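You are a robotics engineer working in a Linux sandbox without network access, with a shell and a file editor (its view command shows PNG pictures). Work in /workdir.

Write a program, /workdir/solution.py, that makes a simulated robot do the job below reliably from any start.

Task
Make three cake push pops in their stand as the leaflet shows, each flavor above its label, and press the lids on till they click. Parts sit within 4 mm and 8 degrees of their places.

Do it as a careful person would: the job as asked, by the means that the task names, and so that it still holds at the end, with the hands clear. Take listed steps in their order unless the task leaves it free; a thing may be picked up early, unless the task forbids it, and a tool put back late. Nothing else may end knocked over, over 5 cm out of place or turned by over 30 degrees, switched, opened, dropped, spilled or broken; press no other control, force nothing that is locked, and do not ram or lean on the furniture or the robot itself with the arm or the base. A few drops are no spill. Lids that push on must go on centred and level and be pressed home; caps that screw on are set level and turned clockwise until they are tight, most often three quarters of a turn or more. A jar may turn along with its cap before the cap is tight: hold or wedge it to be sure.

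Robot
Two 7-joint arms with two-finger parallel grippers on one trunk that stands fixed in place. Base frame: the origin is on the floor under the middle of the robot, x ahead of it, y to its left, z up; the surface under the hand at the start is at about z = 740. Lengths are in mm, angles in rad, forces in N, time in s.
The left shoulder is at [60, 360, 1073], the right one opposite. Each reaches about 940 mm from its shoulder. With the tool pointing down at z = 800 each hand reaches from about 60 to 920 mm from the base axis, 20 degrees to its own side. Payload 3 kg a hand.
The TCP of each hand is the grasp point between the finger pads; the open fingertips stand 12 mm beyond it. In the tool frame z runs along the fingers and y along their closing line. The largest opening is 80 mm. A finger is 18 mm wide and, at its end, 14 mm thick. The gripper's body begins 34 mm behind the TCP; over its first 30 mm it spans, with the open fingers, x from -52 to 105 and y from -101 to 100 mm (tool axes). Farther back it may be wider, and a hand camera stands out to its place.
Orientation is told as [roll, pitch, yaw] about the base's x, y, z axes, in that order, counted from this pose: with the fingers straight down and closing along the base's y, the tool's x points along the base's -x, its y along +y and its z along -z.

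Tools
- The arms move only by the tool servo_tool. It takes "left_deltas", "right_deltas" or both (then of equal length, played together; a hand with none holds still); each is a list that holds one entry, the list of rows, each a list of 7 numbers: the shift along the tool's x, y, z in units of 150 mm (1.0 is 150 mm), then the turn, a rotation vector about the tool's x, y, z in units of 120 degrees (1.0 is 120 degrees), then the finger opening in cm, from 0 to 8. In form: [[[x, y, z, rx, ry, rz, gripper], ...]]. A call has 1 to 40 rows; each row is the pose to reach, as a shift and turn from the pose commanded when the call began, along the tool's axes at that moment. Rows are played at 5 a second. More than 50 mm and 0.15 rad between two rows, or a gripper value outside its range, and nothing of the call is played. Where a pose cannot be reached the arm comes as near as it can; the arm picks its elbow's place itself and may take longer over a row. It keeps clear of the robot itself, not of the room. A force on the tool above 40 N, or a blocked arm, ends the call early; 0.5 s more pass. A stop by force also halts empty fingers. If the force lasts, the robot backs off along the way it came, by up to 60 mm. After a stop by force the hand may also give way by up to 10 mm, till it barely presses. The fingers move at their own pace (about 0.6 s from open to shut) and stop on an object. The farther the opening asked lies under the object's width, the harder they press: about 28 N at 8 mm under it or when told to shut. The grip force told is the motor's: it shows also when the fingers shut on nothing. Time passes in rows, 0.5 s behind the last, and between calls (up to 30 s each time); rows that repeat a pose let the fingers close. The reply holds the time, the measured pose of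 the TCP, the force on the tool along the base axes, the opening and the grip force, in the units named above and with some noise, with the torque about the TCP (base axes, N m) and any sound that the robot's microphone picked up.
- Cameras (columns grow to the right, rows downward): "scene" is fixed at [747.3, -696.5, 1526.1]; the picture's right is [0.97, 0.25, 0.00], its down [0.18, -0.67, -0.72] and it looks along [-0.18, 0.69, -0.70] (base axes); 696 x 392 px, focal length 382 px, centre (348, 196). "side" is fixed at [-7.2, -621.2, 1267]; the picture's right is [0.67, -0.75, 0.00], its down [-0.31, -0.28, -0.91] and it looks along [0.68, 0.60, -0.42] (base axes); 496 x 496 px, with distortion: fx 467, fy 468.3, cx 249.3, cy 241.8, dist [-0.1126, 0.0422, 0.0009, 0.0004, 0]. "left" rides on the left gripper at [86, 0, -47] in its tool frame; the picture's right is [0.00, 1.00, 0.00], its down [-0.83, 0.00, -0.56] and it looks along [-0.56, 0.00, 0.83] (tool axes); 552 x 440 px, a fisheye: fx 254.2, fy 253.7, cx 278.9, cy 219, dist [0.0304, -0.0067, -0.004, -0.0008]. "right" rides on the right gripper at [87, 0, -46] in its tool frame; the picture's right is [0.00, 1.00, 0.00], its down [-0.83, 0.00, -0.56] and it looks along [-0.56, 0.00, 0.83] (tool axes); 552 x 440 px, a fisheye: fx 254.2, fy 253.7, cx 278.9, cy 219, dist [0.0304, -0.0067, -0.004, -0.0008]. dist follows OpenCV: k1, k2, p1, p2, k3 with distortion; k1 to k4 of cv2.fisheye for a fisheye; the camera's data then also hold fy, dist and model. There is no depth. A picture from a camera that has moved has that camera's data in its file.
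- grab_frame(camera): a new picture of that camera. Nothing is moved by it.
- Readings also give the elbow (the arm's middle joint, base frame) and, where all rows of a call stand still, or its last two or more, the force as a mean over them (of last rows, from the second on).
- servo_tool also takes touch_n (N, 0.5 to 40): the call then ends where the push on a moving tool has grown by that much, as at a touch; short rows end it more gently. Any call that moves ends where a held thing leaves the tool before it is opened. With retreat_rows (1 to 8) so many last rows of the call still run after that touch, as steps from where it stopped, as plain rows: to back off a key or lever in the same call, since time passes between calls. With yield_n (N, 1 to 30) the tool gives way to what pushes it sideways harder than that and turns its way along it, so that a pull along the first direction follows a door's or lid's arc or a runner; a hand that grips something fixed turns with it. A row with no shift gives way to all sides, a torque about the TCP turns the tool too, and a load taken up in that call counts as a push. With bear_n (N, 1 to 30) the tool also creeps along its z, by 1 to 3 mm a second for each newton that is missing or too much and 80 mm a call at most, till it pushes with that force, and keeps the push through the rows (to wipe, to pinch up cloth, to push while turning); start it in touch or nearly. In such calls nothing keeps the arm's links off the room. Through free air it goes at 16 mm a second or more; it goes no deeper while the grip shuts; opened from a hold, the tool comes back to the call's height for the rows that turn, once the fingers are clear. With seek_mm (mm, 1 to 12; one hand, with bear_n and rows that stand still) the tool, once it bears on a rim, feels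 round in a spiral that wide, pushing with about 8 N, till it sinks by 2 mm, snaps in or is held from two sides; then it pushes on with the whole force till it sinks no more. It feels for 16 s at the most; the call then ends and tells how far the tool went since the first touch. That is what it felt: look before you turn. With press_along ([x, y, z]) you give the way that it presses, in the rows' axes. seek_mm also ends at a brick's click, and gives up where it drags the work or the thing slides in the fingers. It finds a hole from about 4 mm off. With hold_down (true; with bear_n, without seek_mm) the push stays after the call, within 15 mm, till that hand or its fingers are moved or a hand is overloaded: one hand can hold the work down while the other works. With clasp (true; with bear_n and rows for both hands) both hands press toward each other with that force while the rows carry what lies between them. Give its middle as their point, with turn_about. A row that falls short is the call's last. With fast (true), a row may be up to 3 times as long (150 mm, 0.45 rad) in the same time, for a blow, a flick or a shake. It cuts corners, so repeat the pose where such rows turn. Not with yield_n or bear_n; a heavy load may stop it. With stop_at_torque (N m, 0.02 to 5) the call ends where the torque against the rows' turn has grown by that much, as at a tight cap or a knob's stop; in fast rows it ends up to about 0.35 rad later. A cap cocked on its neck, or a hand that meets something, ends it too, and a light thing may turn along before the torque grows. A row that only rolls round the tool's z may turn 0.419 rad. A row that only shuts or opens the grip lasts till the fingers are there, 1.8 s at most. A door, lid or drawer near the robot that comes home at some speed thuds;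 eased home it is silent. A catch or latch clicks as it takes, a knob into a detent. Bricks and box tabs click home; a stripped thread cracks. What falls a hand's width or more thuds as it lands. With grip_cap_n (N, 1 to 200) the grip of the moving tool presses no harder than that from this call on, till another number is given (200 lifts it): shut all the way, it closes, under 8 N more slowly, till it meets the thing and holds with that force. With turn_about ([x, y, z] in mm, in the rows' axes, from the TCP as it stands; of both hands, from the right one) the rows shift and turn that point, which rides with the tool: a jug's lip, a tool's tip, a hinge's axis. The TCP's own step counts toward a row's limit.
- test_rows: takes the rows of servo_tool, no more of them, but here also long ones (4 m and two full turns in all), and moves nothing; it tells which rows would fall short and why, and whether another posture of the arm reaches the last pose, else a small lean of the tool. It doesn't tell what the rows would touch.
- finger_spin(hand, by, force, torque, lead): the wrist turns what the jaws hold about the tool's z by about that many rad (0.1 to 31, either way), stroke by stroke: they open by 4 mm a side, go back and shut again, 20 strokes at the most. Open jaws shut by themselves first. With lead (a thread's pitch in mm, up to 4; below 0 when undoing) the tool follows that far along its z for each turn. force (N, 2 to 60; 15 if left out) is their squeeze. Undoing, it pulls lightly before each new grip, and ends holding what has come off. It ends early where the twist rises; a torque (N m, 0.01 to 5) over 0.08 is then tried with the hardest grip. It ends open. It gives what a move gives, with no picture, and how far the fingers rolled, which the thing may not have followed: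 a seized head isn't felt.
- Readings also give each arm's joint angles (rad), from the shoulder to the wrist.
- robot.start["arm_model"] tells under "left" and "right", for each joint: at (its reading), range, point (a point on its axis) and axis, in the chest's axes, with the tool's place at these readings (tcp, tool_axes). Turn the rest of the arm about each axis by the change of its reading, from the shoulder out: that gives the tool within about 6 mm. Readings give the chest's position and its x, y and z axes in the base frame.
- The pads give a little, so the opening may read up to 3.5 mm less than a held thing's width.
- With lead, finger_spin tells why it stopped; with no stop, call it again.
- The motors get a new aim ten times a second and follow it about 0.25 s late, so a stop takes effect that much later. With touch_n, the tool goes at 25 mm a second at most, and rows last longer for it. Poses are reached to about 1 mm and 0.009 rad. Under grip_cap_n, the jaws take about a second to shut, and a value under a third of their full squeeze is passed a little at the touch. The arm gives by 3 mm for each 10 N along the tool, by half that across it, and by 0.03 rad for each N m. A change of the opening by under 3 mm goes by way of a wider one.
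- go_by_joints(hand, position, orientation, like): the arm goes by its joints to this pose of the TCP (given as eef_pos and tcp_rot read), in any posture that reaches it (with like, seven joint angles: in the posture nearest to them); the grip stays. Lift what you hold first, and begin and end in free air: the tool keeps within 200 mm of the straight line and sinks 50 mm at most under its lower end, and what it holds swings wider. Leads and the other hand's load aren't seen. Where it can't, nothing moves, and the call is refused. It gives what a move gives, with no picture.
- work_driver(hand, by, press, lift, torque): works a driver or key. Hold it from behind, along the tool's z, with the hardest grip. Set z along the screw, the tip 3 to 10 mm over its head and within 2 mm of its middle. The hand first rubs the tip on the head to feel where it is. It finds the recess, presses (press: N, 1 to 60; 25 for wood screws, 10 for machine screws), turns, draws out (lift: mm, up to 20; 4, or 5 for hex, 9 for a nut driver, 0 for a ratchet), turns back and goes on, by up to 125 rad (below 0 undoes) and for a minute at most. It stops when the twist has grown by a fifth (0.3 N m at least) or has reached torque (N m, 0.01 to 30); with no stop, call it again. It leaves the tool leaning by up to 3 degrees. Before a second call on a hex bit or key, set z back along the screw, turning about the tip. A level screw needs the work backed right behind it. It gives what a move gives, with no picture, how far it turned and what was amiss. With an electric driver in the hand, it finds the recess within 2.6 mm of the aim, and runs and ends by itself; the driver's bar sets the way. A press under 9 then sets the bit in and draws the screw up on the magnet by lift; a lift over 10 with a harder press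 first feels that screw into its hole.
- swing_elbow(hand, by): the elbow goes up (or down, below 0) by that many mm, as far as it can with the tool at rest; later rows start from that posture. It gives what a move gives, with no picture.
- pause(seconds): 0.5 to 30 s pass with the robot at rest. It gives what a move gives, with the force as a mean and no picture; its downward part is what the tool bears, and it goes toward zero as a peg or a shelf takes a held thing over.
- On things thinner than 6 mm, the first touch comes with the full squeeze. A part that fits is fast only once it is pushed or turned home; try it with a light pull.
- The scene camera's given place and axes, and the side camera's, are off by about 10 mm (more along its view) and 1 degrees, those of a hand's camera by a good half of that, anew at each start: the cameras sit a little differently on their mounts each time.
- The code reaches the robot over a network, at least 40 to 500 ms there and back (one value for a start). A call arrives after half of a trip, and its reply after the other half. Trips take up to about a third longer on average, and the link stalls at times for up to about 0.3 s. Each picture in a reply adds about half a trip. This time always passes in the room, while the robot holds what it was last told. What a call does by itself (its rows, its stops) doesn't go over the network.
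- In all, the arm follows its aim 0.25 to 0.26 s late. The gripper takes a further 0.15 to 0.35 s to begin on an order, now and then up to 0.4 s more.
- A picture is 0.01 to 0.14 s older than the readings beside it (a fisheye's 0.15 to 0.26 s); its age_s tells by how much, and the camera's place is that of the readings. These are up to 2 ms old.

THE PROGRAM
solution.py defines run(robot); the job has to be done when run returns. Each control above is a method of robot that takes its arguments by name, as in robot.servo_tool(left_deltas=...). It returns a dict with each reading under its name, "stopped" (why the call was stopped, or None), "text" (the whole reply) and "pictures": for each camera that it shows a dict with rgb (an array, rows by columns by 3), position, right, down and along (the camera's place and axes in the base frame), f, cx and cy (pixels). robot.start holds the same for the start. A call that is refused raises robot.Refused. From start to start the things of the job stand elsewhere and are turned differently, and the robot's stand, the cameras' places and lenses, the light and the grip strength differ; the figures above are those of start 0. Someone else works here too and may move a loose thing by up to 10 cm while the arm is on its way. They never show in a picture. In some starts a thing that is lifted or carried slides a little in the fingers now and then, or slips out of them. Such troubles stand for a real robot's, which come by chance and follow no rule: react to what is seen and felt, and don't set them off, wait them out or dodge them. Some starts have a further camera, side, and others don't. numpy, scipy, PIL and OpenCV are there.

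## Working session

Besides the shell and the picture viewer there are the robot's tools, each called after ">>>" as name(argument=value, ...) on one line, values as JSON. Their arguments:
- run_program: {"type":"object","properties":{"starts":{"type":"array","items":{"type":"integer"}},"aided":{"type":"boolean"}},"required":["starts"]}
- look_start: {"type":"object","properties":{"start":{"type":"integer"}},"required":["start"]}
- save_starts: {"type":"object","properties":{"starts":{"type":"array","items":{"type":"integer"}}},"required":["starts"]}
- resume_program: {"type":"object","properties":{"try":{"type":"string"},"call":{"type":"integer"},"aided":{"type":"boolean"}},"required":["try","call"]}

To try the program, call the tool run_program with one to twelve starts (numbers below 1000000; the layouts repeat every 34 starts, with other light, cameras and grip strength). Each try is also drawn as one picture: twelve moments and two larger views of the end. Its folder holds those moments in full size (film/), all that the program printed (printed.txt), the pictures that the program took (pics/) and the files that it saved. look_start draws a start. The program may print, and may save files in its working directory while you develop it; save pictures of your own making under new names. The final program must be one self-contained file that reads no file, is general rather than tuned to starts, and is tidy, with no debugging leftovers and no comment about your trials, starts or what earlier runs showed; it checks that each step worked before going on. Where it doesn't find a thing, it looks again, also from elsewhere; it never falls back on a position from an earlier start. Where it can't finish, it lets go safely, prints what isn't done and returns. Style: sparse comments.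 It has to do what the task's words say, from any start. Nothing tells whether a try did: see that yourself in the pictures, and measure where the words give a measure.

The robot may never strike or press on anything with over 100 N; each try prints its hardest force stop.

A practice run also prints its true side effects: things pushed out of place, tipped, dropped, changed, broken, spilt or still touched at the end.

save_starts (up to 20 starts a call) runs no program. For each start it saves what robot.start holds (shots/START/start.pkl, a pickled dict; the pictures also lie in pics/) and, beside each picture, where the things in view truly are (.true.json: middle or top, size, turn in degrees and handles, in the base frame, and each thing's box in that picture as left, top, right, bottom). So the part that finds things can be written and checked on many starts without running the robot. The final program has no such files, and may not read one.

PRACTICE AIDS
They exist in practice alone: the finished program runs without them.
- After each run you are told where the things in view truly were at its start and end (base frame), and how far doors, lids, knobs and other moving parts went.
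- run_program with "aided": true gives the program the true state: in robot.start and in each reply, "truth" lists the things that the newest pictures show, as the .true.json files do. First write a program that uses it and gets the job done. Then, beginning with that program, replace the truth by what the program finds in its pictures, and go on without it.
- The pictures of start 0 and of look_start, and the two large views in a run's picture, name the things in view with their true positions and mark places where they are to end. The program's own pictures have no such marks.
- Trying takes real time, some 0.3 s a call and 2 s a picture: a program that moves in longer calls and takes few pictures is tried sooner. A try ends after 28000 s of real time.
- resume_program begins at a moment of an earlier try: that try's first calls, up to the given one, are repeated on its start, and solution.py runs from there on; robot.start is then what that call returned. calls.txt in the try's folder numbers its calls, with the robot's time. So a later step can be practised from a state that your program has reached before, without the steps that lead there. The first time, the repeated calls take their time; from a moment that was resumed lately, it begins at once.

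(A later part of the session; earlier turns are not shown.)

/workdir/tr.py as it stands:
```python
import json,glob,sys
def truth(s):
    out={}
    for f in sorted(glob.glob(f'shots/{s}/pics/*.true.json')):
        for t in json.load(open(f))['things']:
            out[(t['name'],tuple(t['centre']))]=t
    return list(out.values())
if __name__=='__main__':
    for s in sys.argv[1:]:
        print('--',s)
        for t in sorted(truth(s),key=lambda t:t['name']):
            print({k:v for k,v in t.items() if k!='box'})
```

View /workdir/v/scene0.png

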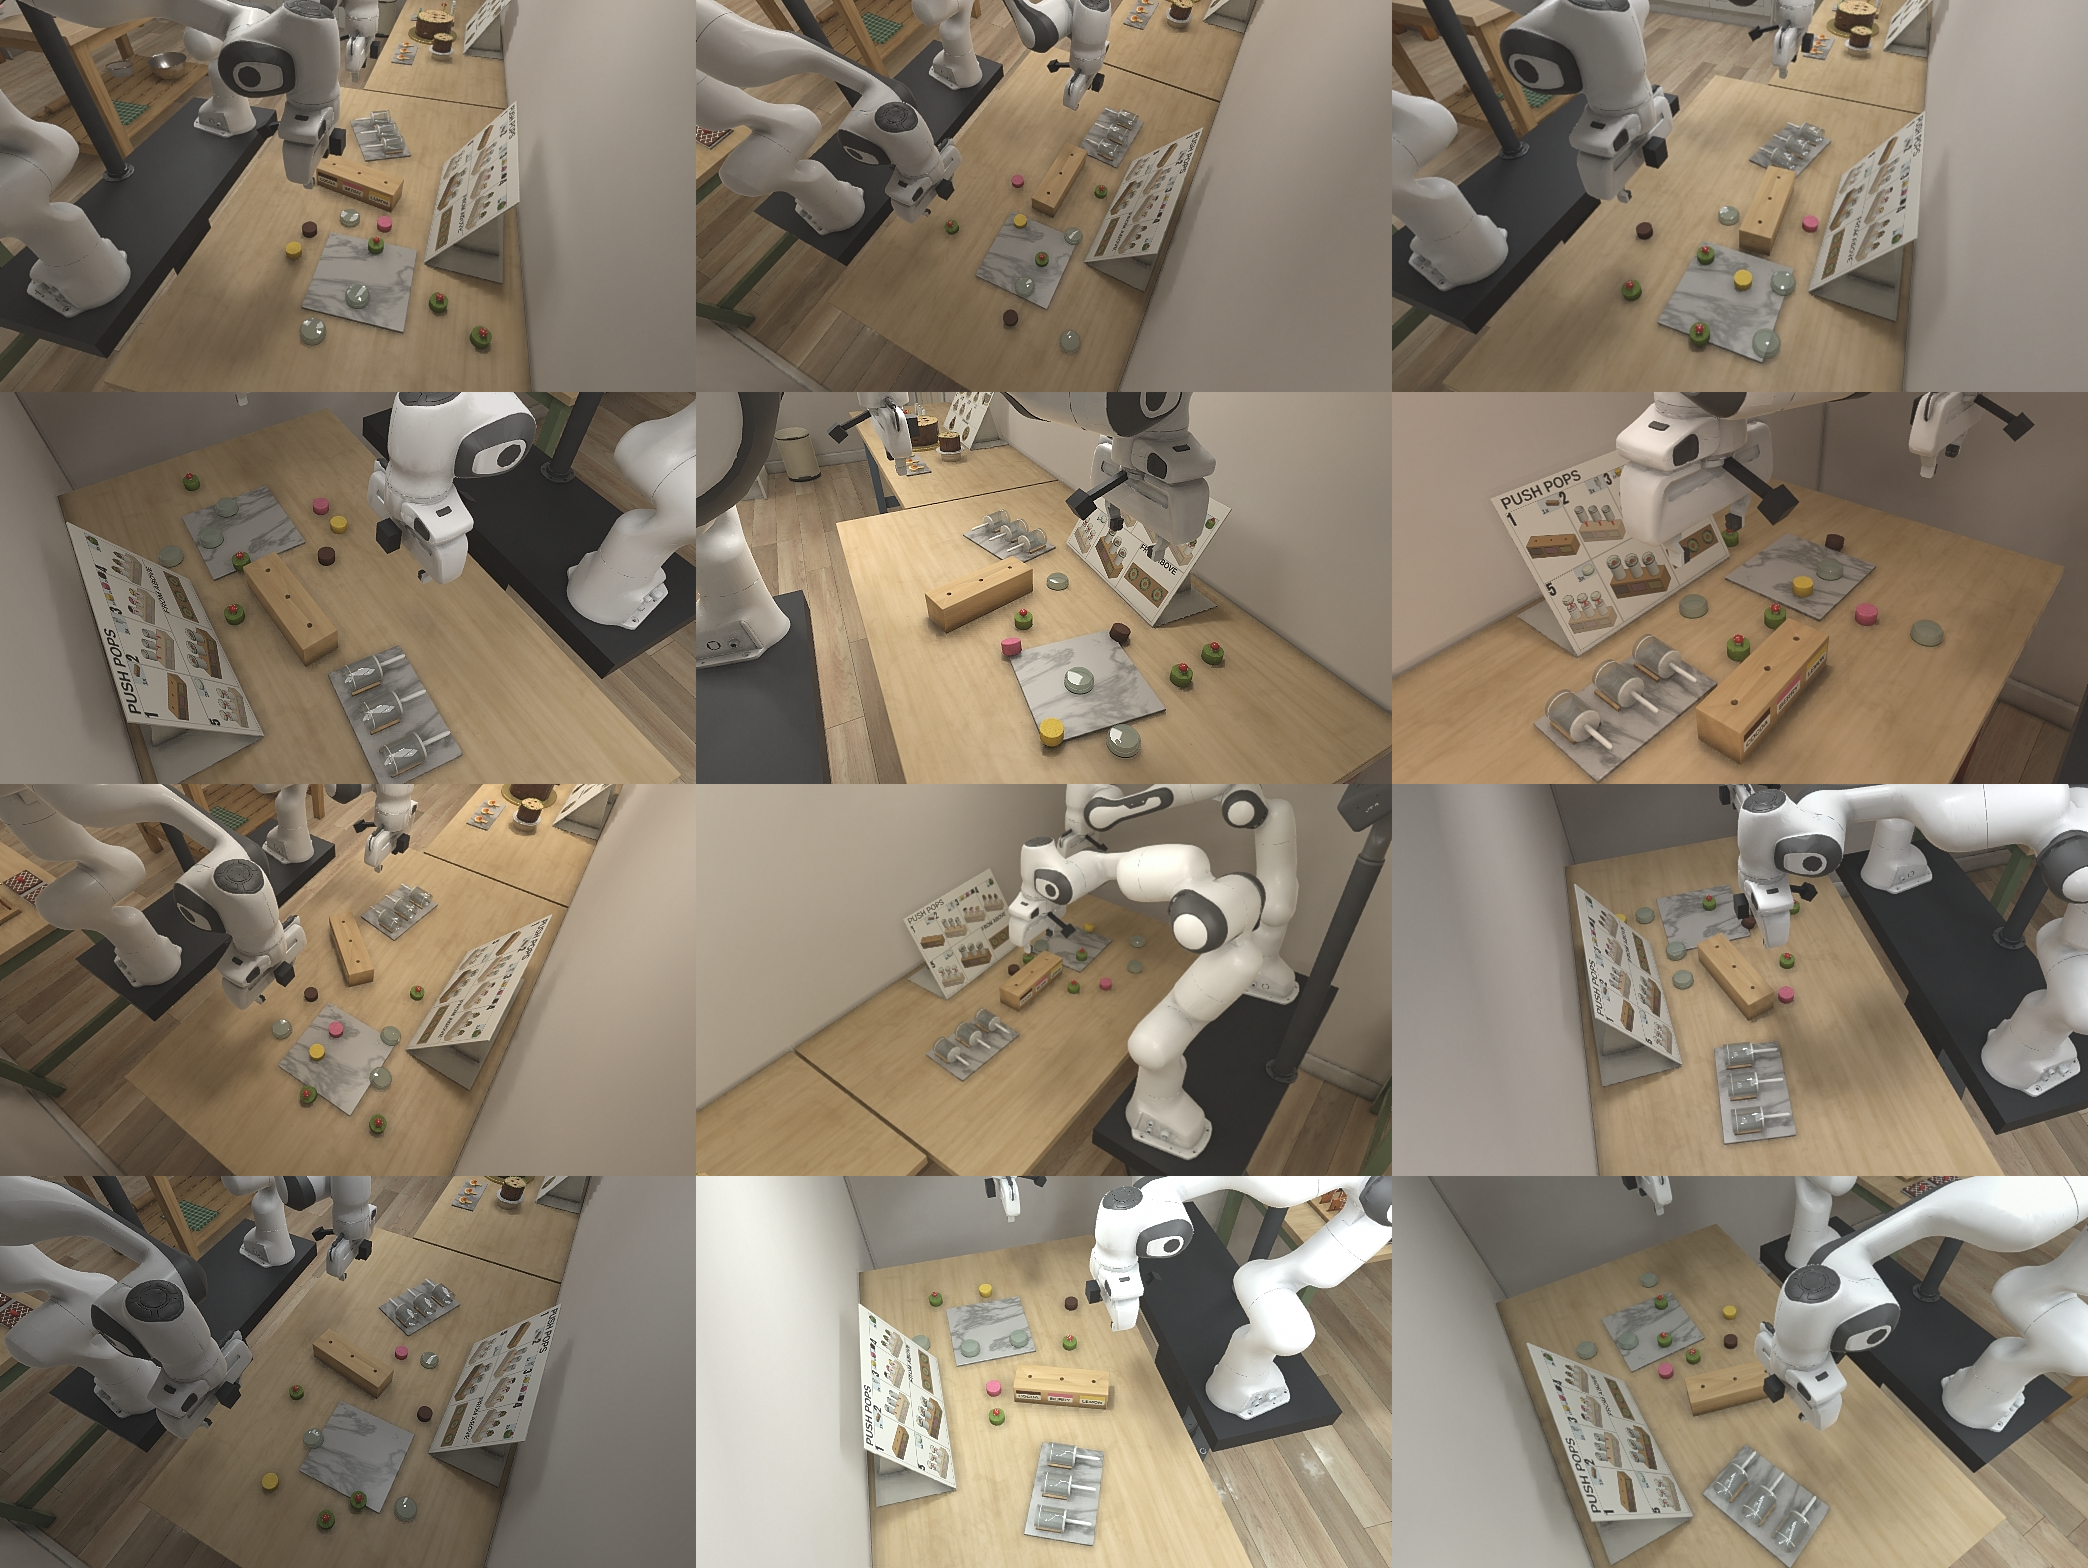

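View /workdir/v/scene1.png

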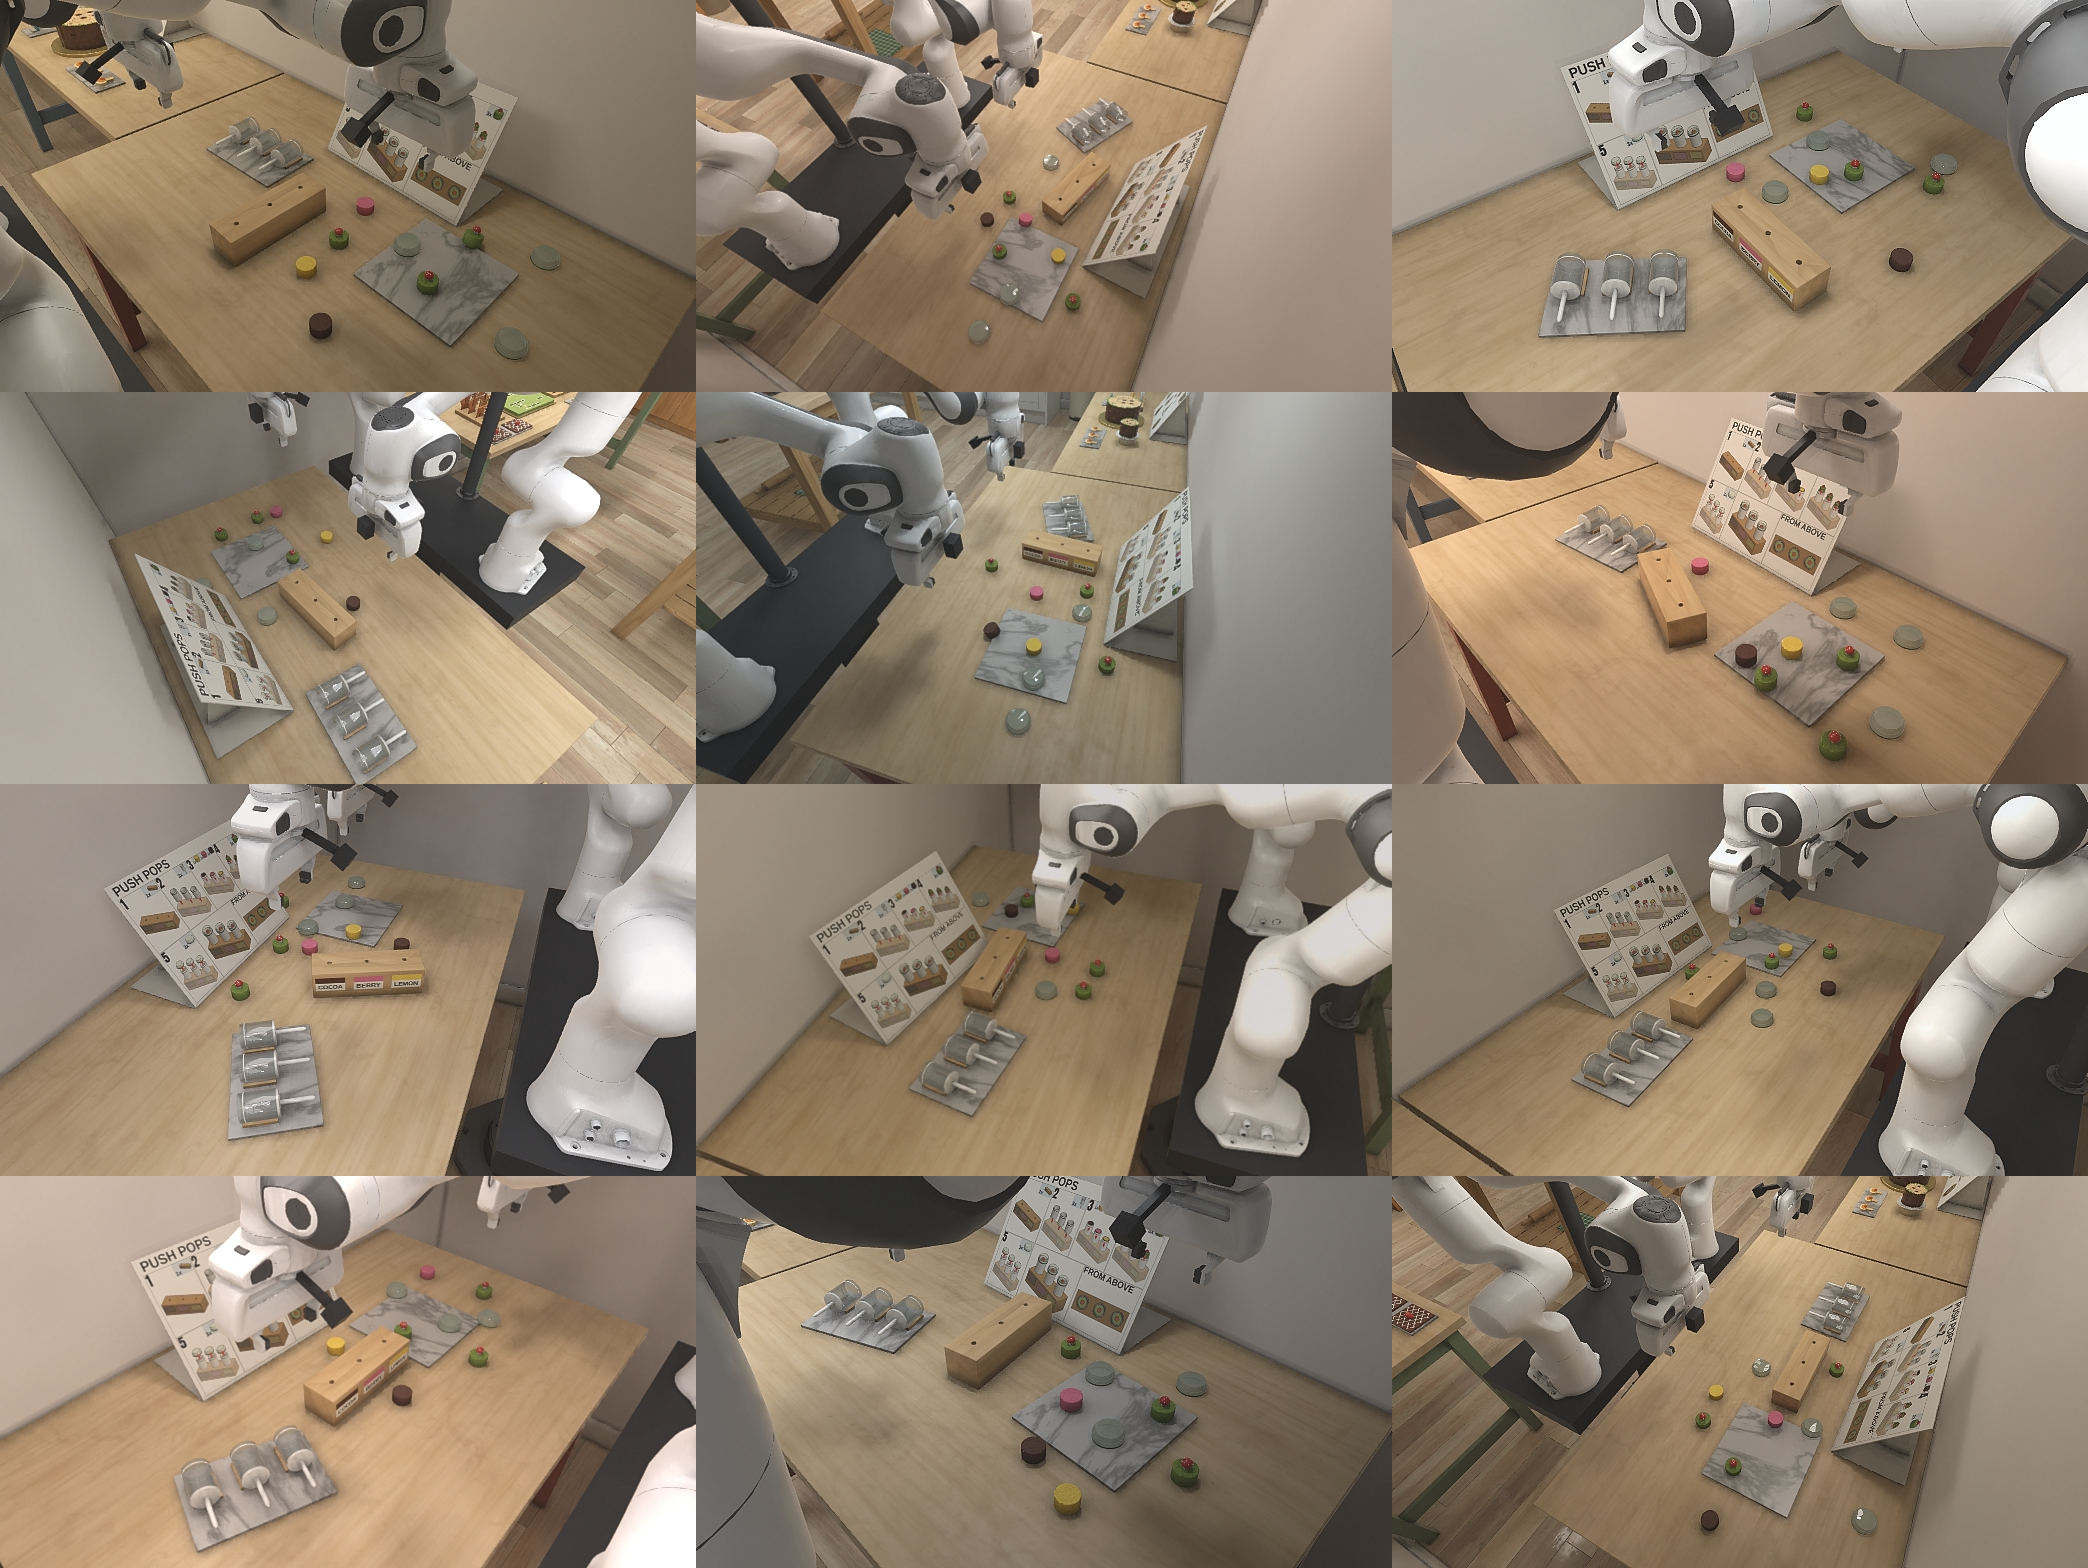

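```bash
cd /workdir; python3 - <<'E'
from tr import truth
import pickle
for s in range(34):
    T=truth(s)
    d=pickle.load(open(f'shots/{s}/start.pkl','rb'))
    def g(n): return [t for t in T if n in t['name']]
    f=lambda t:'(%d,%d,%d)'%tuple(t['centre'])+('' if t['tilt'] in(0,90) else 'T%d'%t['tilt'])
    print(s,'stand',[(f(t),t['yaw']) for t in g('stand')],'tb',[(f(t),t['yaw']) for t in g('tube board')],'leaf',[(f(t),t['yaw']) for t in g('leaflet')],'side' in d['pictures'],d['chest position'],d['left_eef_pos'],d['right_eef_pos'])
    print('    ',' '.join(t['name'][:3]+f(t) for t in sorted(g('round'),key=lambda t:t['name'])),'LID',' '.join(f(t) for t in g('lid')), set(t['name'] for t in T)-{'berry sponge round','cocoa sponge round','lemon sponge round','moss sponge round','push pop lid','push pop stand','push pop tube','marble tube board','marble sponge board','push pop leaflet'})
E
```

```text
0 stand [('(583,126,775)', -13.0)] tb [('(589,413,748)', -64.0)] leaf [] True [-0.0, -0.2, 1073.0] [533.4, 302.3, 1040.4] [564.8, -180.8, 1070.7]
     ber(687,-2,752) coc(496,-75,752) lem(480,-154,752) mos(851,-208,761) mos(945,-268,761) mos(680,-88,769) LID (595,-346,752) (588,0,752) (669,-242,760) set()
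1 stand [('(646,60,775)', -91.0)] tb [('(724,338,748)', -93.0)] leaf [('(929,53,873)', -90.0)] True [-0.1, -0.0, 1073.0] [636.8, 195.3, 1030.2] [456.3, -264.8, 1011.3]
     ber(516,-1,752) coc(718,-399,752) lem(600,-133,760) mos(718,-212,769) mos(784,91,761) mos(416,-246,761) LID (711,-307,760) (769,-96,757)T12 (889,-378,752) set()
2 stand [('(676,29,775)', -88.0)] tb [('(657,324,748)', -106.0)] leaf [('(927,50,873)', -90.0)] True [-0.0, -0.1, 1073.2] [631.3, 275.5, 1050.1] [520.2, -255.0, 1073.3]
     ber(788,33,752) coc(400,-143,752) lem(687,-194,760) mos(650,-343,769) mos(464,-304,761) mos(580,-162,769) LID (773,-165,760) (578,-13,752) (781,-311,760) set()
3 stand [('(673,60,775)', -85.0)] tb [('(605,355,748)', -96.0)] leaf [] True [-0.1, -0.0, 1072.9] [523.3, 239.9, 1033.6] [604.7, -277.0, 1080.0]
     ber(465,-197,752) coc(531,-41,752) lem(457,-117,752) mos(722,-452,761) mos(712,-119,769) mos(780,6,761) LID (746,-230,760) (849,-229,752) (675,-311,760) set()
4 stand [('(549,236,775)', -166.0)] tb [] leaf [] True [-0.0, -0.0, 1073.1] [422.0, 315.8, 1088.1] [656.7, -156.0, 1092.8]
     ber(543,48,759)T24 coc(772,-16,758)T18 lem(519,-178,760) mos(809,-171,761) mos(908,-153,761) mos(605,121,761) LID (751,229,752) (623,-94,760) (624,-239,752) set()
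5 stand [('(566,57,775)', -88.0)] tb [('(733,200,748)', -92.0)] leaf [] True [-0.1, -0.1, 1073.1] [576.0, 163.0, 1088.8] [464.8, -242.6, 1074.7]
     ber(536,-222,752) coc(716,-415,757)T14 lem(675,-217,760) mos(668,-110,761) mos(668,0,761) mos(922,-288,761) LID (818,-47,752) (666,-308,760) (425,-246,752) set()
6 stand [('(551,30,775)', -40.0)] tb [('(590,295,748)', -101.0)] leaf [] True [0.1, -0.0, 1072.9] [572.1, 185.6, 1027.2] [583.9, -310.8, 1028.7]
     ber(676,-230,760) coc(543,-172,752) lem(672,-313,760) mos(902,-375,761) mos(808,10,761) mos(720,-416,765)T14 LID (851,-275,757)T11 (812,-155,758)T12 (542,-309,752) set()
7 stand [('(644,139,775)', -89.0)] tb [('(618,459,748)', -93.0)] leaf [] True [-0.0, 0.0, 1073.0] [483.3, 303.2, 1102.7] [672.0, -151.4, 1093.5]
     ber(446,-16,752) coc(745,115,752) lem(680,-262,759)T23 mos(747,31,761) mos(597,-92,769) mos(522,66,761) LID (487,-307,752) (754,-57,760) (417,-166,752) set()
8 stand [('(636,-61,775)', -72.0)] tb [('(680,261,748)', -99.0)] leaf [('(924,-57,873)', -89.0)] True [-0.2, 0.0, 1072.9] [617.2, 100.2, 1109.5] [524.6, -392.7, 1034.7]
     ber(519,25,752) coc(539,-259,759)T22 lem(906,-375,752) mos(479,-88,761) mos(393,-288,761) mos(633,-366,769) LID (769,-107,752) (768,-210,757)T11 (828,-383,752) set()
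9 stand [('(578,6,775)', 169.0)] tb [('(670,352,748)', -117.0)] leaf [] True [-0.1, -0.1, 1072.9] [505.5, 135.8, 1025.4] [478.0, -367.1, 1052.9]
     ber(694,126,752) coc(837,-43,752) lem(555,-408,752) mos(776,-346,769) mos(473,-152,761) mos(726,-420,761) LID (591,-255,758)T13 (783,144,752) (888,-307,752) set()
10 stand [('(518,252,775)', 160.0)] tb [] leaf [] True [0.1, 0.1, 1072.9] [431.2, 303.5, 1098.6] [566.8, -159.1, 1074.2]
     ber(696,197,752) coc(401,-69,752) lem(651,-192,752) mos(449,88,761) mos(705,291,761) mos(811,-191,761) LID (737,39,760) (591,37,760) (877,-21,752) set()
11 stand [('(574,-2,775)', -15.0)] tb [('(668,284,748)', -71.0)] leaf [('(915,15,873)', -91.0)] True [-0.0, -0.0, 1073.0] [581.2, 206.5, 1014.0] [576.9, -385.4, 1107.8]
     ber(703,-158,752) coc(495,-155,752) lem(437,-256,752) mos(615,-164,761) mos(602,-400,769) mos(659,-256,769) LID (587,-530,752) (750,-313,760) (865,-351,752) set()
12 stand [('(536,-81,775)', -180.0)] tb [('(687,168,748)', -86.0)] leaf [] True [0.0, -0.0, 1073.0] [406.3, 57.8, 1069.3] [556.7, -398.4, 1097.1]
     ber(727,-180,752) coc(433,-351,752) lem(506,-228,752) mos(642,-426,769) mos(811,-416,767)T23 mos(609,-216,761) LID (648,-607,752) (879,-548,752) (697,-329,760) set()
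13 stand [('(697,164,775)', 76.0)] tb [('(630,473,748)', -115.0)] leaf [] True [-0.0, 0.0, 1073.1] [489.3, 206.3, 1049.5] [540.6, -143.4, 1067.7]
     ber(601,-6,759)T23 coc(492,-55,752) lem(744,-68,760) mos(585,-132,769) mos(512,46,761) mos(835,-164,761) LID (651,-345,752) (566,236,752) (673,-225,760) set()
14 stand [('(556,235,775)', 180.0)] tb [('(648,505,748)', -124.0)] leaf [] True [-0.0, -0.1, 1073.0] [579.1, 375.1, 1096.1] [607.0, -158.9, 1053.9]
     ber(777,142,752) coc(390,44,752) lem(654,6,760) mos(616,-63,769) mos(852,-134,761) mos(488,-179,761) LID (746,-80,760) (680,109,752) (518,-257,752) set()
15 stand [('(629,159,775)', -83.0)] tb [('(708,474,748)', -94.0)] leaf [] True [0.1, 0.1, 1073.0] [511.2, 258.7, 1044.4] [534.2, -172.2, 1114.3]
     ber(514,-301,752) coc(524,193,752) lem(436,-87,752) mos(580,-62,769) mos(585,-310,761) mos(725,-297,761) LID (750,88,752) (649,-193,760) (863,-118,752) set()
16 stand [('(648,339,775)', -4.0)] tb [('(613,554,748)', -68.0)] leaf [] True [0.0, 0.1, 1072.9] [454.9, 385.1, 1014.2] [480.3, -68.4, 1030.3]
     ber(617,161,752) coc(543,-9,759)T22 lem(668,-29,760) mos(442,235,761) mos(759,214,761) mos(858,-22,761) LID (762,130,752) (693,-113,760) (691,-220,752) set()
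17 stand [('(587,63,775)', 67.0)] tb [('(637,374,748)', -80.0)] leaf [] True [0.0, -0.0, 1073.0] [532.9, 192.4, 1080.1] [631.7, -253.2, 1106.6]
     ber(722,122,752) coc(582,-169,760) lem(659,-216,760) mos(544,-399,761) mos(566,-234,769) mos(713,-308,769) LID (844,-205,752) (649,-434,752) (864,-352,752) set()
18 stand [('(512,185,775)', -153.0)] tb [('(570,506,748)', -56.0)] leaf [('(924,204,873)', -90.0)] True [-0.1, -0.2, 1073.1] [564.3, 388.2, 1078.3] [646.0, -41.9, 1030.5]
     ber(699,116,752) coc(484,16,752) lem(619,16,760) mos(772,139,761) mos(763,334,761) mos(887,-64,761) LID (711,-131,760) (735,-275,752) (745,37,760) set()
19 stand [('(682,139,775)', -89.0)] tb [('(624,424,748)', -97.0)] leaf [] True [-0.1, 0.0, 1073.0] [450.5, 291.4, 1099.2] [614.3, -183.3, 1107.0]
     ber(567,20,752) coc(748,-129,760) lem(579,-204,760) mos(446,129,761) mos(722,-193,769) mos(436,35,761) LID (539,152,752) (668,-293,756)T9 (871,-171,752) set()
20 stand [('(672,164,775)', 93.0)] tb [('(686,448,748)', -87.0)] leaf [] True [0.1, -0.2, 1072.9] [487.8, 278.9, 1104.4] [481.5, -59.1, 1045.0]
     ber(817,-317,752) coc(419,-25,752) lem(601,-124,760) mos(770,109,761) mos(490,-194,761) mos(605,-47,769) LID (509,173,752) (776,-139,760) (560,62,752) set()
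21 stand [('(633,131,775)', -89.0)] tb [('(603,449,748)', -112.0)] leaf [] True [0.2, -0.0, 1073.0] [569.8, 370.5, 1059.3] [533.6, -197.9, 1045.3]
     ber(777,-337,752) coc(538,106,752) lem(748,76,752) mos(482,-105,761) mos(609,-355,761) mos(658,-59,769) LID (783,-203,760) (599,-170,760) (539,-257,756)T9 set()
22 stand [('(675,151,775)', -169.0)] tb [('(538,440,748)', -69.0)] leaf [] True [0.0, -0.2, 1073.0] [475.0, 200.7, 1029.1] [618.8, -233.2, 1105.6]
     ber(646,-68,760) coc(517,-103,752) lem(484,-209,752) mos(653,-304,761) mos(769,46,761) mos(741,-200,769) LID (632,-167,760) (746,-52,760) (854,-189,752) set()
23 stand [('(658,-50,775)', -90.0)] tb [('(661,268,748)', -92.0)] leaf [] True [-0.0, -0.1, 1072.9] [492.4, 166.0, 1079.8] [443.8, -294.4, 1057.5]
     ber(656,-230,760) coc(630,-536,752) lem(467,-224,752) mos(618,-400,769) mos(748,13,761) mos(481,-319,761) LID (753,-202,758)T13 (542,-80,752) (946,-370,752) set()
24 stand [('(661,-54,775)', 175.0)] tb [('(600,174,748)', -67.0)] leaf [] True [0.1, -0.0, 1072.9] [534.2, 172.4, 1108.0] [540.3, -359.5, 1055.7]
     ber(492,-458,752) coc(777,-374,760) lem(538,-177,752) mos(764,-488,769) mos(632,-526,761) mos(715,-168,761) LID (692,-307,760) (890,-316,752) (529,-318,752) set()
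25 stand [('(701,147,775)', -109.0)] tb [('(582,451,748)', -89.0)] leaf [] True [-0.1, 0.1, 1073.0] [572.5, 354.2, 1096.8] [619.0, -175.3, 1041.7]
     ber(587,-213,760) coc(563,61,752) lem(823,-116,752) mos(436,107,761) mos(866,-184,761) mos(743,-127,769) LID (617,-309,752) (537,152,752) (521,-137,752) set()
26 stand [('(726,89,775)', -90.0)] tb [] leaf [] True [-0.1, 0.1, 1073.1] [486.7, 180.4, 1110.8] [519.6, -225.4, 1040.3]
     ber(516,-343,752) coc(891,-253,752) lem(516,-151,752) mos(814,53,761) mos(595,160,761) mos(509,-262,761) LID (653,-96,760) (773,-98,760) (793,-294,760) set()
27 stand [('(530,237,775)', -2.0)] tb [('(591,466,748)', -69.0)] leaf [] True [-0.0, -0.1, 1072.9] [481.3, 330.7, 1026.9] [527.1, -146.8, 1060.5]
     ber(712,177,752) coc(601,-326,752) lem(736,-139,760) mos(436,-151,761) mos(505,-258,761) mos(648,-110,769) LID (448,25,752) (631,130,752) (712,-333,752) set()
28 stand [('(673,221,775)', -91.0)] tb [('(618,532,748)', -57.0)] leaf [] True [-0.1, 0.0, 1072.9] [474.2, 348.6, 1012.8] [547.7, -99.0, 1097.8]
     ber(773,199,752) coc(780,25,760) lem(582,144,752) mos(482,232,761) mos(781,320,761) mos(886,-106,761) LID (666,-75,760) (681,16,760) (438,-95,752) set()
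29 stand [('(547,262,775)', 165.0)] tb [('(626,509,748)', -71.0)] leaf [] True [-0.0, -0.1, 1073.0] [518.5, 455.8, 1027.8] [566.4, -34.6, 1079.2]
     ber(416,48,752) coc(499,149,752) lem(626,145,752) mos(618,-169,769) mos(777,149,761) mos(672,-61,769) LID (875,-169,752) (636,-261,752) (757,67,759)T15 set()
30 stand [('(568,112,775)', 0.0)] tb [('(663,365,748)', -81.0)] leaf [('(906,159,873)', -97.0)] True [0.2, 0.1, 1072.8] [625.9, 306.9, 1100.1] [506.6, -221.9, 1085.9]
     ber(769,-442,752) coc(750,-275,760) lem(628,-129,760) mos(875,-347,761) mos(421,-115,761) mos(735,-366,765)T14 LID (487,-346,752) (557,-7,752) (914,-223,752) set()
31 stand [('(493,118,775)', 170.0)] tb [('(637,366,748)', -119.0)] leaf [('(912,179,873)', -92.0)] True [0.2, 0.0, 1073.1] [563.3, 124.4, 1020.0] [500.9, -228.7, 1046.3]
     ber(710,120,752) coc(477,-169,752) lem(750,-389,752) mos(595,-45,766)T15 mos(415,-299,761) mos(706,-290,769) LID (757,-47,757)T11 (450,-23,752) (627,-391,752) set()
32 stand [('(698,-7,775)', -94.0)] tb [('(721,294,748)', -86.0)] leaf [('(977,0,873)', -90.0)] True [0.0, 0.0, 1072.9] [659.2, 186.7, 1011.0] [520.6, -229.6, 1016.5]
     ber(802,-108,752) coc(794,-316,760) lem(499,-322,752) mos(745,-450,761) mos(551,10,761) mos(919,-266,761) LID (713,-331,760) (819,53,752) (646,-193,760) set()
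33 stand [('(686,95,775)', 1.0)] tb [('(563,373,748)', -66.0)] leaf [('(927,150,873)', -90.0)] True [0.1, 0.1, 1072.9] [573.7, 279.3, 1030.5] [641.6, -149.3, 1104.8]
     ber(552,-332,752) coc(496,113,752) lem(704,-128,760) mos(423,-228,761) mos(572,-174,769) mos(689,7,765)T14 LID (553,-52,760) (391,-103,752) (857,-182,752) set()
```

```bash
cd /workdir; cat > lib0.py <<'E'
import numpy as np, cv2
from scipy.spatial.transform import Rotation as Rot
R0=np.diag([-1.,1,-1])
def rpy2R(r): return Rot.from_euler('xyz',r).as_matrix()@R0
def R2rpy(R): return Rot.from_matrix(R@R0.T).as_euler('xyz')
class Bot:
    def __init__(s,robot):
        s.r=robot; s.last=dict(robot.start); s.grip={'left':8.,'right':8.}
        s.cmd={h:s.pose(h) for h in('left','right')}
    def pose(s,h): return np.array(s.last[h+'_eef_pos'],float),rpy2R(s.last[h+'_tcp_rot'])
    def upd(s,r):
        s.last.update(r); return r
    def move(s,h,p=None,R=None,g=None,step=40,rstep=0.13,hold=0,**kw):
        p0,Ra=s.cmd[h]
        p=p0 if p is None else np.array(p,float); R=Ra if R is None else R
        if g is not None: s.grip[h]=g
        d=Ra.T@(p-p0); w=Rot.from_matrix(Ra.T@R).as_rotvec()
        n=int(max(1,np.ceil(np.linalg.norm(d)/step),np.ceil(np.linalg.norm(w)/rstep)))
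        rows=[list(d*k/n/150)+list(w*k/n/np.radians(120))+[s.grip[h]] for k in list(range(1,n+1))+[n]*hold]
        r=s.upd(s.r.servo_tool(**{h+'_deltas':[rows]},**kw))
        s.cmd[h]=(p,R) if not r['stopped'] else s.pose(h)
        pm,Rm=s.pose(h)
        print(h,'to',p.round(1),'err',(pm-p).round(1),np.degrees(Rot.from_matrix(Rm@R.T).as_rotvec()).round(1),'F',r[h+'_force'],'w',r[h+'_gripper_width'],r['stopped'],list(r['pictures']))
        return r
E
cat lib0.py > solution.py; cat >> solution.py <<'E'
def run(robot):
    b=Bot(robot)
    r=b.move('right',[560,-330,1070])
    print(r['text'])
    for y in (200,60):
        b.move('left',[760,y,960],rpy2R([0,-0.75,0]))
        r=robot.grab_frame(camera='left'); print(r['text'],r.keys())
    b.move('left',[560,380,1000],rpy2R([0,0,0]))
    b.move('left',[590,410,860],rpy2R([0,0,np.radians(26)]))
    robot.grab_frame(camera='left')
    b.move('left',[590,410,900],rpy2R([0,0,np.radians(-64)]))
    b.move('left',[590,410,850],rpy2R([0,0,np.radians(-64)]))
    robot.grab_frame(camera='left')
    b.move('left',[560,380,1000],rpy2R([0,0,0]))
    b.move('right',[600,-100,950])
    b.move('right',[680,-88,830])
    robot.grab_frame(camera='right')
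    b.move('right',[669,-242,820])
    robot.grab_frame(camera='right')
    b.move('right',[583,0,900],rpy2R([0,0,np.radians(77)]))
    b.move('right',[583,110,870],rpy2R([0,0,np.radians(77)]))
    robot.grab_frame(camera='right')
E
```

```text
(no output)
```

>>> run_program(starts=[0], aided=true)

```text
start 0: the program ran to its end; ended at 34 s after 20 calls; force stops 0; side effects: none; picture: runs/004_start0/film.png
truly, at the start (base frame, mm): push pop stand middle [583.0, 126.0, 775.0], turned -13.0 degrees; push pop tube middle [621.0, 335.0, 773.0], turned -64.0 degrees; push pop tube middle [585.0, 409.0, 773.0], turned -64.0 degrees; push pop tube middle [547.0, 486.0, 773.0], turned -64.0 degrees; cocoa sponge round middle [496.0, -75.0, 752.0], turned 77.0 degrees; berry sponge round middle [687.0, -2.0, 752.0], turned -84.0 degrees; lemon sponge round middle [480.0, -154.0, 752.0], turned -150.0 degrees; moss sponge round middle [851.0, -208.0, 761.0], turned 16.0 degrees; moss sponge round middle [945.0, -268.0, 761.0], turned -108.0 degrees; moss sponge round middle [680.0, -88.0, 769.0], turned 32.0 degrees; push pop lid middle [595.0, -346.0, 752.0], turned -133.0 degrees; push pop lid middle [588.0, 0.0, 752.0], turned -45.0 degrees; push pop lid middle [669.0, -242.0, 760.0], turned 128.0 degrees; marble tube board middle [589.0, 413.0, 748.0], turned -64.0 degrees; marble sponge board middle [668.0, -180.0, 744.0], turned -90.0 degrees
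truly, at the end (base frame, mm): push pop stand middle [583.0, 126.0, 775.0], turned -13.0 degrees; push pop tube middle [621.0, 335.0, 773.0], turned -64.0 degrees; push pop tube middle [585.0, 409.0, 773.0], turned -64.0 degrees; push pop tube middle [547.0, 486.0, 773.0], turned -64.0 degrees; cocoa sponge round middle [496.0, -75.0, 752.0], turned 77.0 degrees; berry sponge round middle [687.0, -2.0, 752.0], turned -84.0 degrees; lemon sponge round middle [480.0, -154.0, 752.0], turned -150.0 degrees; moss sponge round middle [851.0, -208.0, 761.0], turned 16.0 degrees; moss sponge round middle [945.0, -268.0, 761.0], turned -108.0 degrees; moss sponge round middle [680.0, -88.0, 769.0], turned 32.0 degrees; push pop lid middle [595.0, -346.0, 752.0], turned -133.0 degrees; push pop lid middle [588.0, 0.0, 752.0], turned -45.0 degrees; push pop lid middle [669.0, -242.0, 760.0], turned 128.0 degrees; marble tube board middle [589.0, 413.0, 748.0], turned -64.0 degrees; push pop leaflet middle [911.0, 108.0, 873.0], turned -92.0 degrees; marble sponge board middle [668.0, -180.0, 744.0], turned -90.0 degrees
right to [ 560. -330. 1070.] err [0.  0.2 0.5] [0. 0. 0.] F [0.1, -0.1, 0.1] w 80.2 None []
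time: 2.3
left_eef_pos: [533.3, 301.9, 1040.5]
left_tcp_rot: [0.0, 0.0, 0.0]
left_force: [-0.2, 0.0, -0.7]
left_torque: [0.04, 0.03, -0.02]
left_gripper_width: 80.1
left_gripper_force: 0.1
left_joint angles: [0.04, -0.175, 0.079, 2.351, 0.017, 0.965, 0.11]
left_elbow: [86.9, 349.7, 1397.7]
right_eef_pos: [560.0, -329.8, 1070.5]
right_tcp_rot: [0.0, 0.0, 0.0]
right_force: [0.1, -0.1, 0.1]
right_torque: [0.06, -0.03, 0.01]
right_gripper_width: 80.2
right_gripper_force: 0.0
right_joint angles: [0.089, -0.136, -0.028, 2.229, -0.005, 1.049, 0.063]
right_elbow: [97.3, -360.0, 1396.0]
right joints allow a turn about the tool's z of: [1.92, -3.665]
chest position: [-0.0, -0.2, 1073.0]
chest axes: [[1.0, 0.0, 0.0], [0.0, 1.0, 0.0], [0.0, 0.0, 1.0]]
left to [760. 200. 960.] err [-0.2  0.1  0.6] [0.2 0.2 0. ] F [-0.1, 0.3, 0.0] w 80.1 None []
taken dict_keys(['stopped', 'text', 'taken', 'truth', 'pictures'])
left to [760.  60. 960.] err [ 0.9 -0.7  0. ] [0.1 0.1 0. ] F [0.4, 0.2, 0.2] w 80.1 None []
taken dict_keys(['stopped', 'text', 'taken', 'truth', 'pictures'])
left to [ 560.  380. 1000.] err [ 0.2 -0.4  0.2] [-0.2 -0.1 -0.1] F [-0.3, -0.5, 0.1] w 80.1 None []
left to [590. 410. 860.] err [-0.1 -0.5 -0.7] [0. 0. 0.] F [-0.5, -0.2, 0.7] w 80.1 None []
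left to [590. 410. 900.] err [-0.2 -0.6 -0.4] [ 0.1 -0.2  0. ] F [0.0, -0.7, 0.2] w 80.1 None []
left to [590. 410. 850.] err [ 0.1 -0.2 -0.2] [ 0.1 -0.2  0. ] F [-0.4, -0.5, -0.2] w 80.1 None []
left to [ 560.  380. 1000.] err [ 0.1 -0.1  0.6] [-0.2  0.1  0.2] F [-0.3, 0.4, -0.2] w 80.1 None []
right to [ 600. -100.  950.] err [ 0.  -1.7  0.1] [0. 0. 0.] F [-0.8, 0.0, 0.3] w 80.2 None []
right to [680. -88. 830.] err [-0.6  0.5  0.2] [0. 0. 0.] F [0.5, -0.5, 0.3] w 80.2 None []
right to [ 669. -242.  820.] err [-0.6  0.6  0.1] [0.  0.  0.1] F [-0.4, 0.2, -0.7] w 80.2 None []
right to [583.   0. 900.] err [0.  0.2 0. ] [-0.3  0.1  0.1] F [-0.6, 0.0, -0.7] w 80.2 None []
right to [583. 110. 870.] err [0.1 0.7 0. ] [-0.3  0.1  0. ] F [-0.4, 0.3, 0.2] w 80.2 None []
```

```bash
cd /workdir; ls runs/004_start0/ runs/004_start0/pics; cat runs/004_start0/calls.txt | cut -c1-150| head -30; cat > up.py <<'E'
import cv2,sys,numpy as np
# usage: up.py out scale rot files...
out=sys.argv[1]; sc=float(sys.argv[2]); rot=int(sys.argv[3]); ims=[]
for f in sys.argv[4:]:
    crop=None
    if ':' in f: f,c=f.split(':'); crop=list(map(int,c.split(',')))
    i=cv2.imread(f)
    if crop: i=i[crop[1]:crop[3],crop[0]:crop[2]]
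    if rot: i=i[::-1,::-1]
    ims.append(cv2.resize(i,None,fx=sc,fy=sc,interpolation=cv2.INTER_CUBIC))
H=max(i.shape[0] for i in ims);W=max(i.shape[1] for i in ims)
ims=[cv2.copyMakeBorder(i,0,H-i.shape[0],0,W-i.shape[1],0) for i in ims]
n=max(1,min(len(ims),2000//W))
while len(ims)%n: ims.append(ims[0]*0)
cv2.imwrite(out,np.vstack([np.hstack(ims[k:k+n]) for k in range(0,len(ims),n)]))
E
P=runs/004_start0/pics; python3 up.py v/a.png 1.8 1 $(ls $P/*left.png | grep -v 000_ | head -2)
```

```text
runs/004_start0/:
calls.txt
film
film.png
pics
printed.txt
solution.py

runs/004_start0/pics:
000_left.json
000_left.png
000_right.json
000_right.png
000_scene.json
000_scene.png
000_side.json
000_side.png
003_left.json
003_left.png
006_left.json
006_left.png
009_left.json
009_left.png
013_left.json
013_left.png
019_right.json
019_right.png
021_right.json
021_right.png
025_right.json
025_right.png
1 2.3 s servo_tool
2 4.6 s servo_tool
3 4.9 s grab_frame
4 6.8 s servo_tool
5 7.1 s grab_frame
6 10.0 s servo_tool
7 11.6 s servo_tool
8 11.9 s grab_frame
9 15.6 s servo_tool
10 16.8 s servo_tool
11 17.1 s grab_frame
12 19.9 s servo_tool
13 22.9 s servo_tool
14 25.2 s servo_tool
15 25.6 s grab_frame
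16 28.1 s servo_tool
17 28.5 s grab_frame
18 31.8 s servo_tool
19 33.5 s servo_tool
20 33.8 s grab_frame
```

View /workdir/v/a.png

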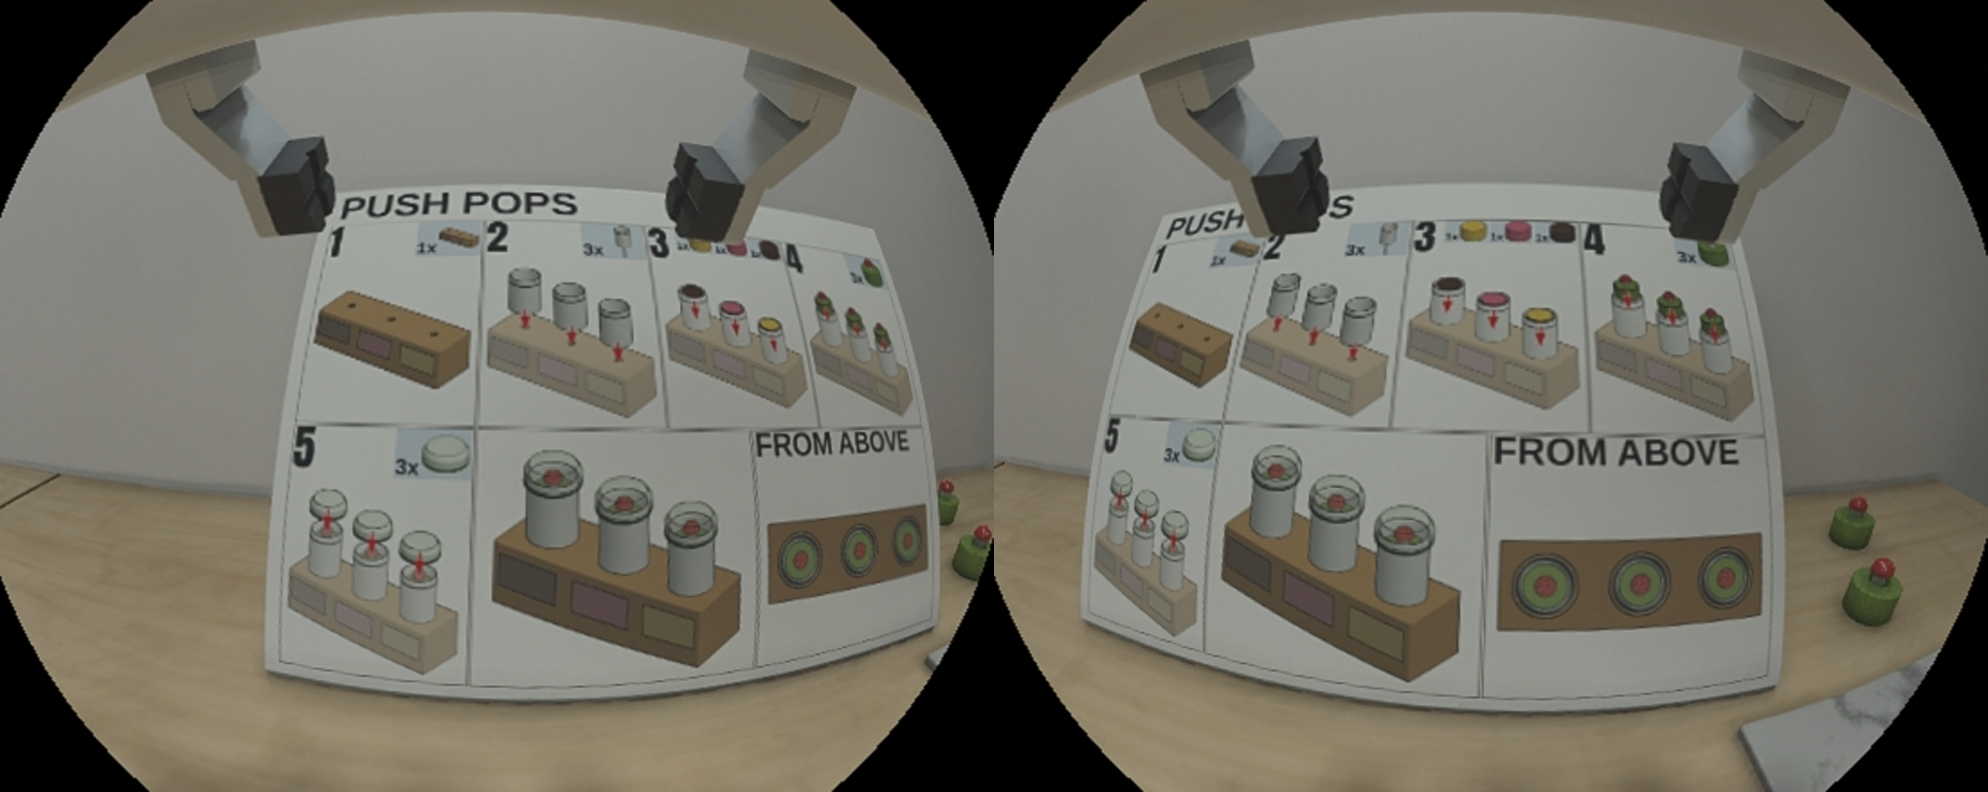

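```bash
cd /workdir; P=runs/004_start0/pics; python3 up.py v/a.png 1.8 1 $P/009_left.png $P/013_left.png $P/019_right.png $P/021_right.png;  python3 up.py v/b.png 2.5 1 $P/025_right.png; grep -A12 -m1 . runs/004_start0/printed.txt | head -3
```

```text
right to [ 560. -330. 1070.] err [0.  0.2 0.5] [0. 0. 0.] F [0.1, -0.1, 0.1] w 80.2 None []
time: 2.3
left_eef_pos: [533.3, 301.9, 1040.5]
```

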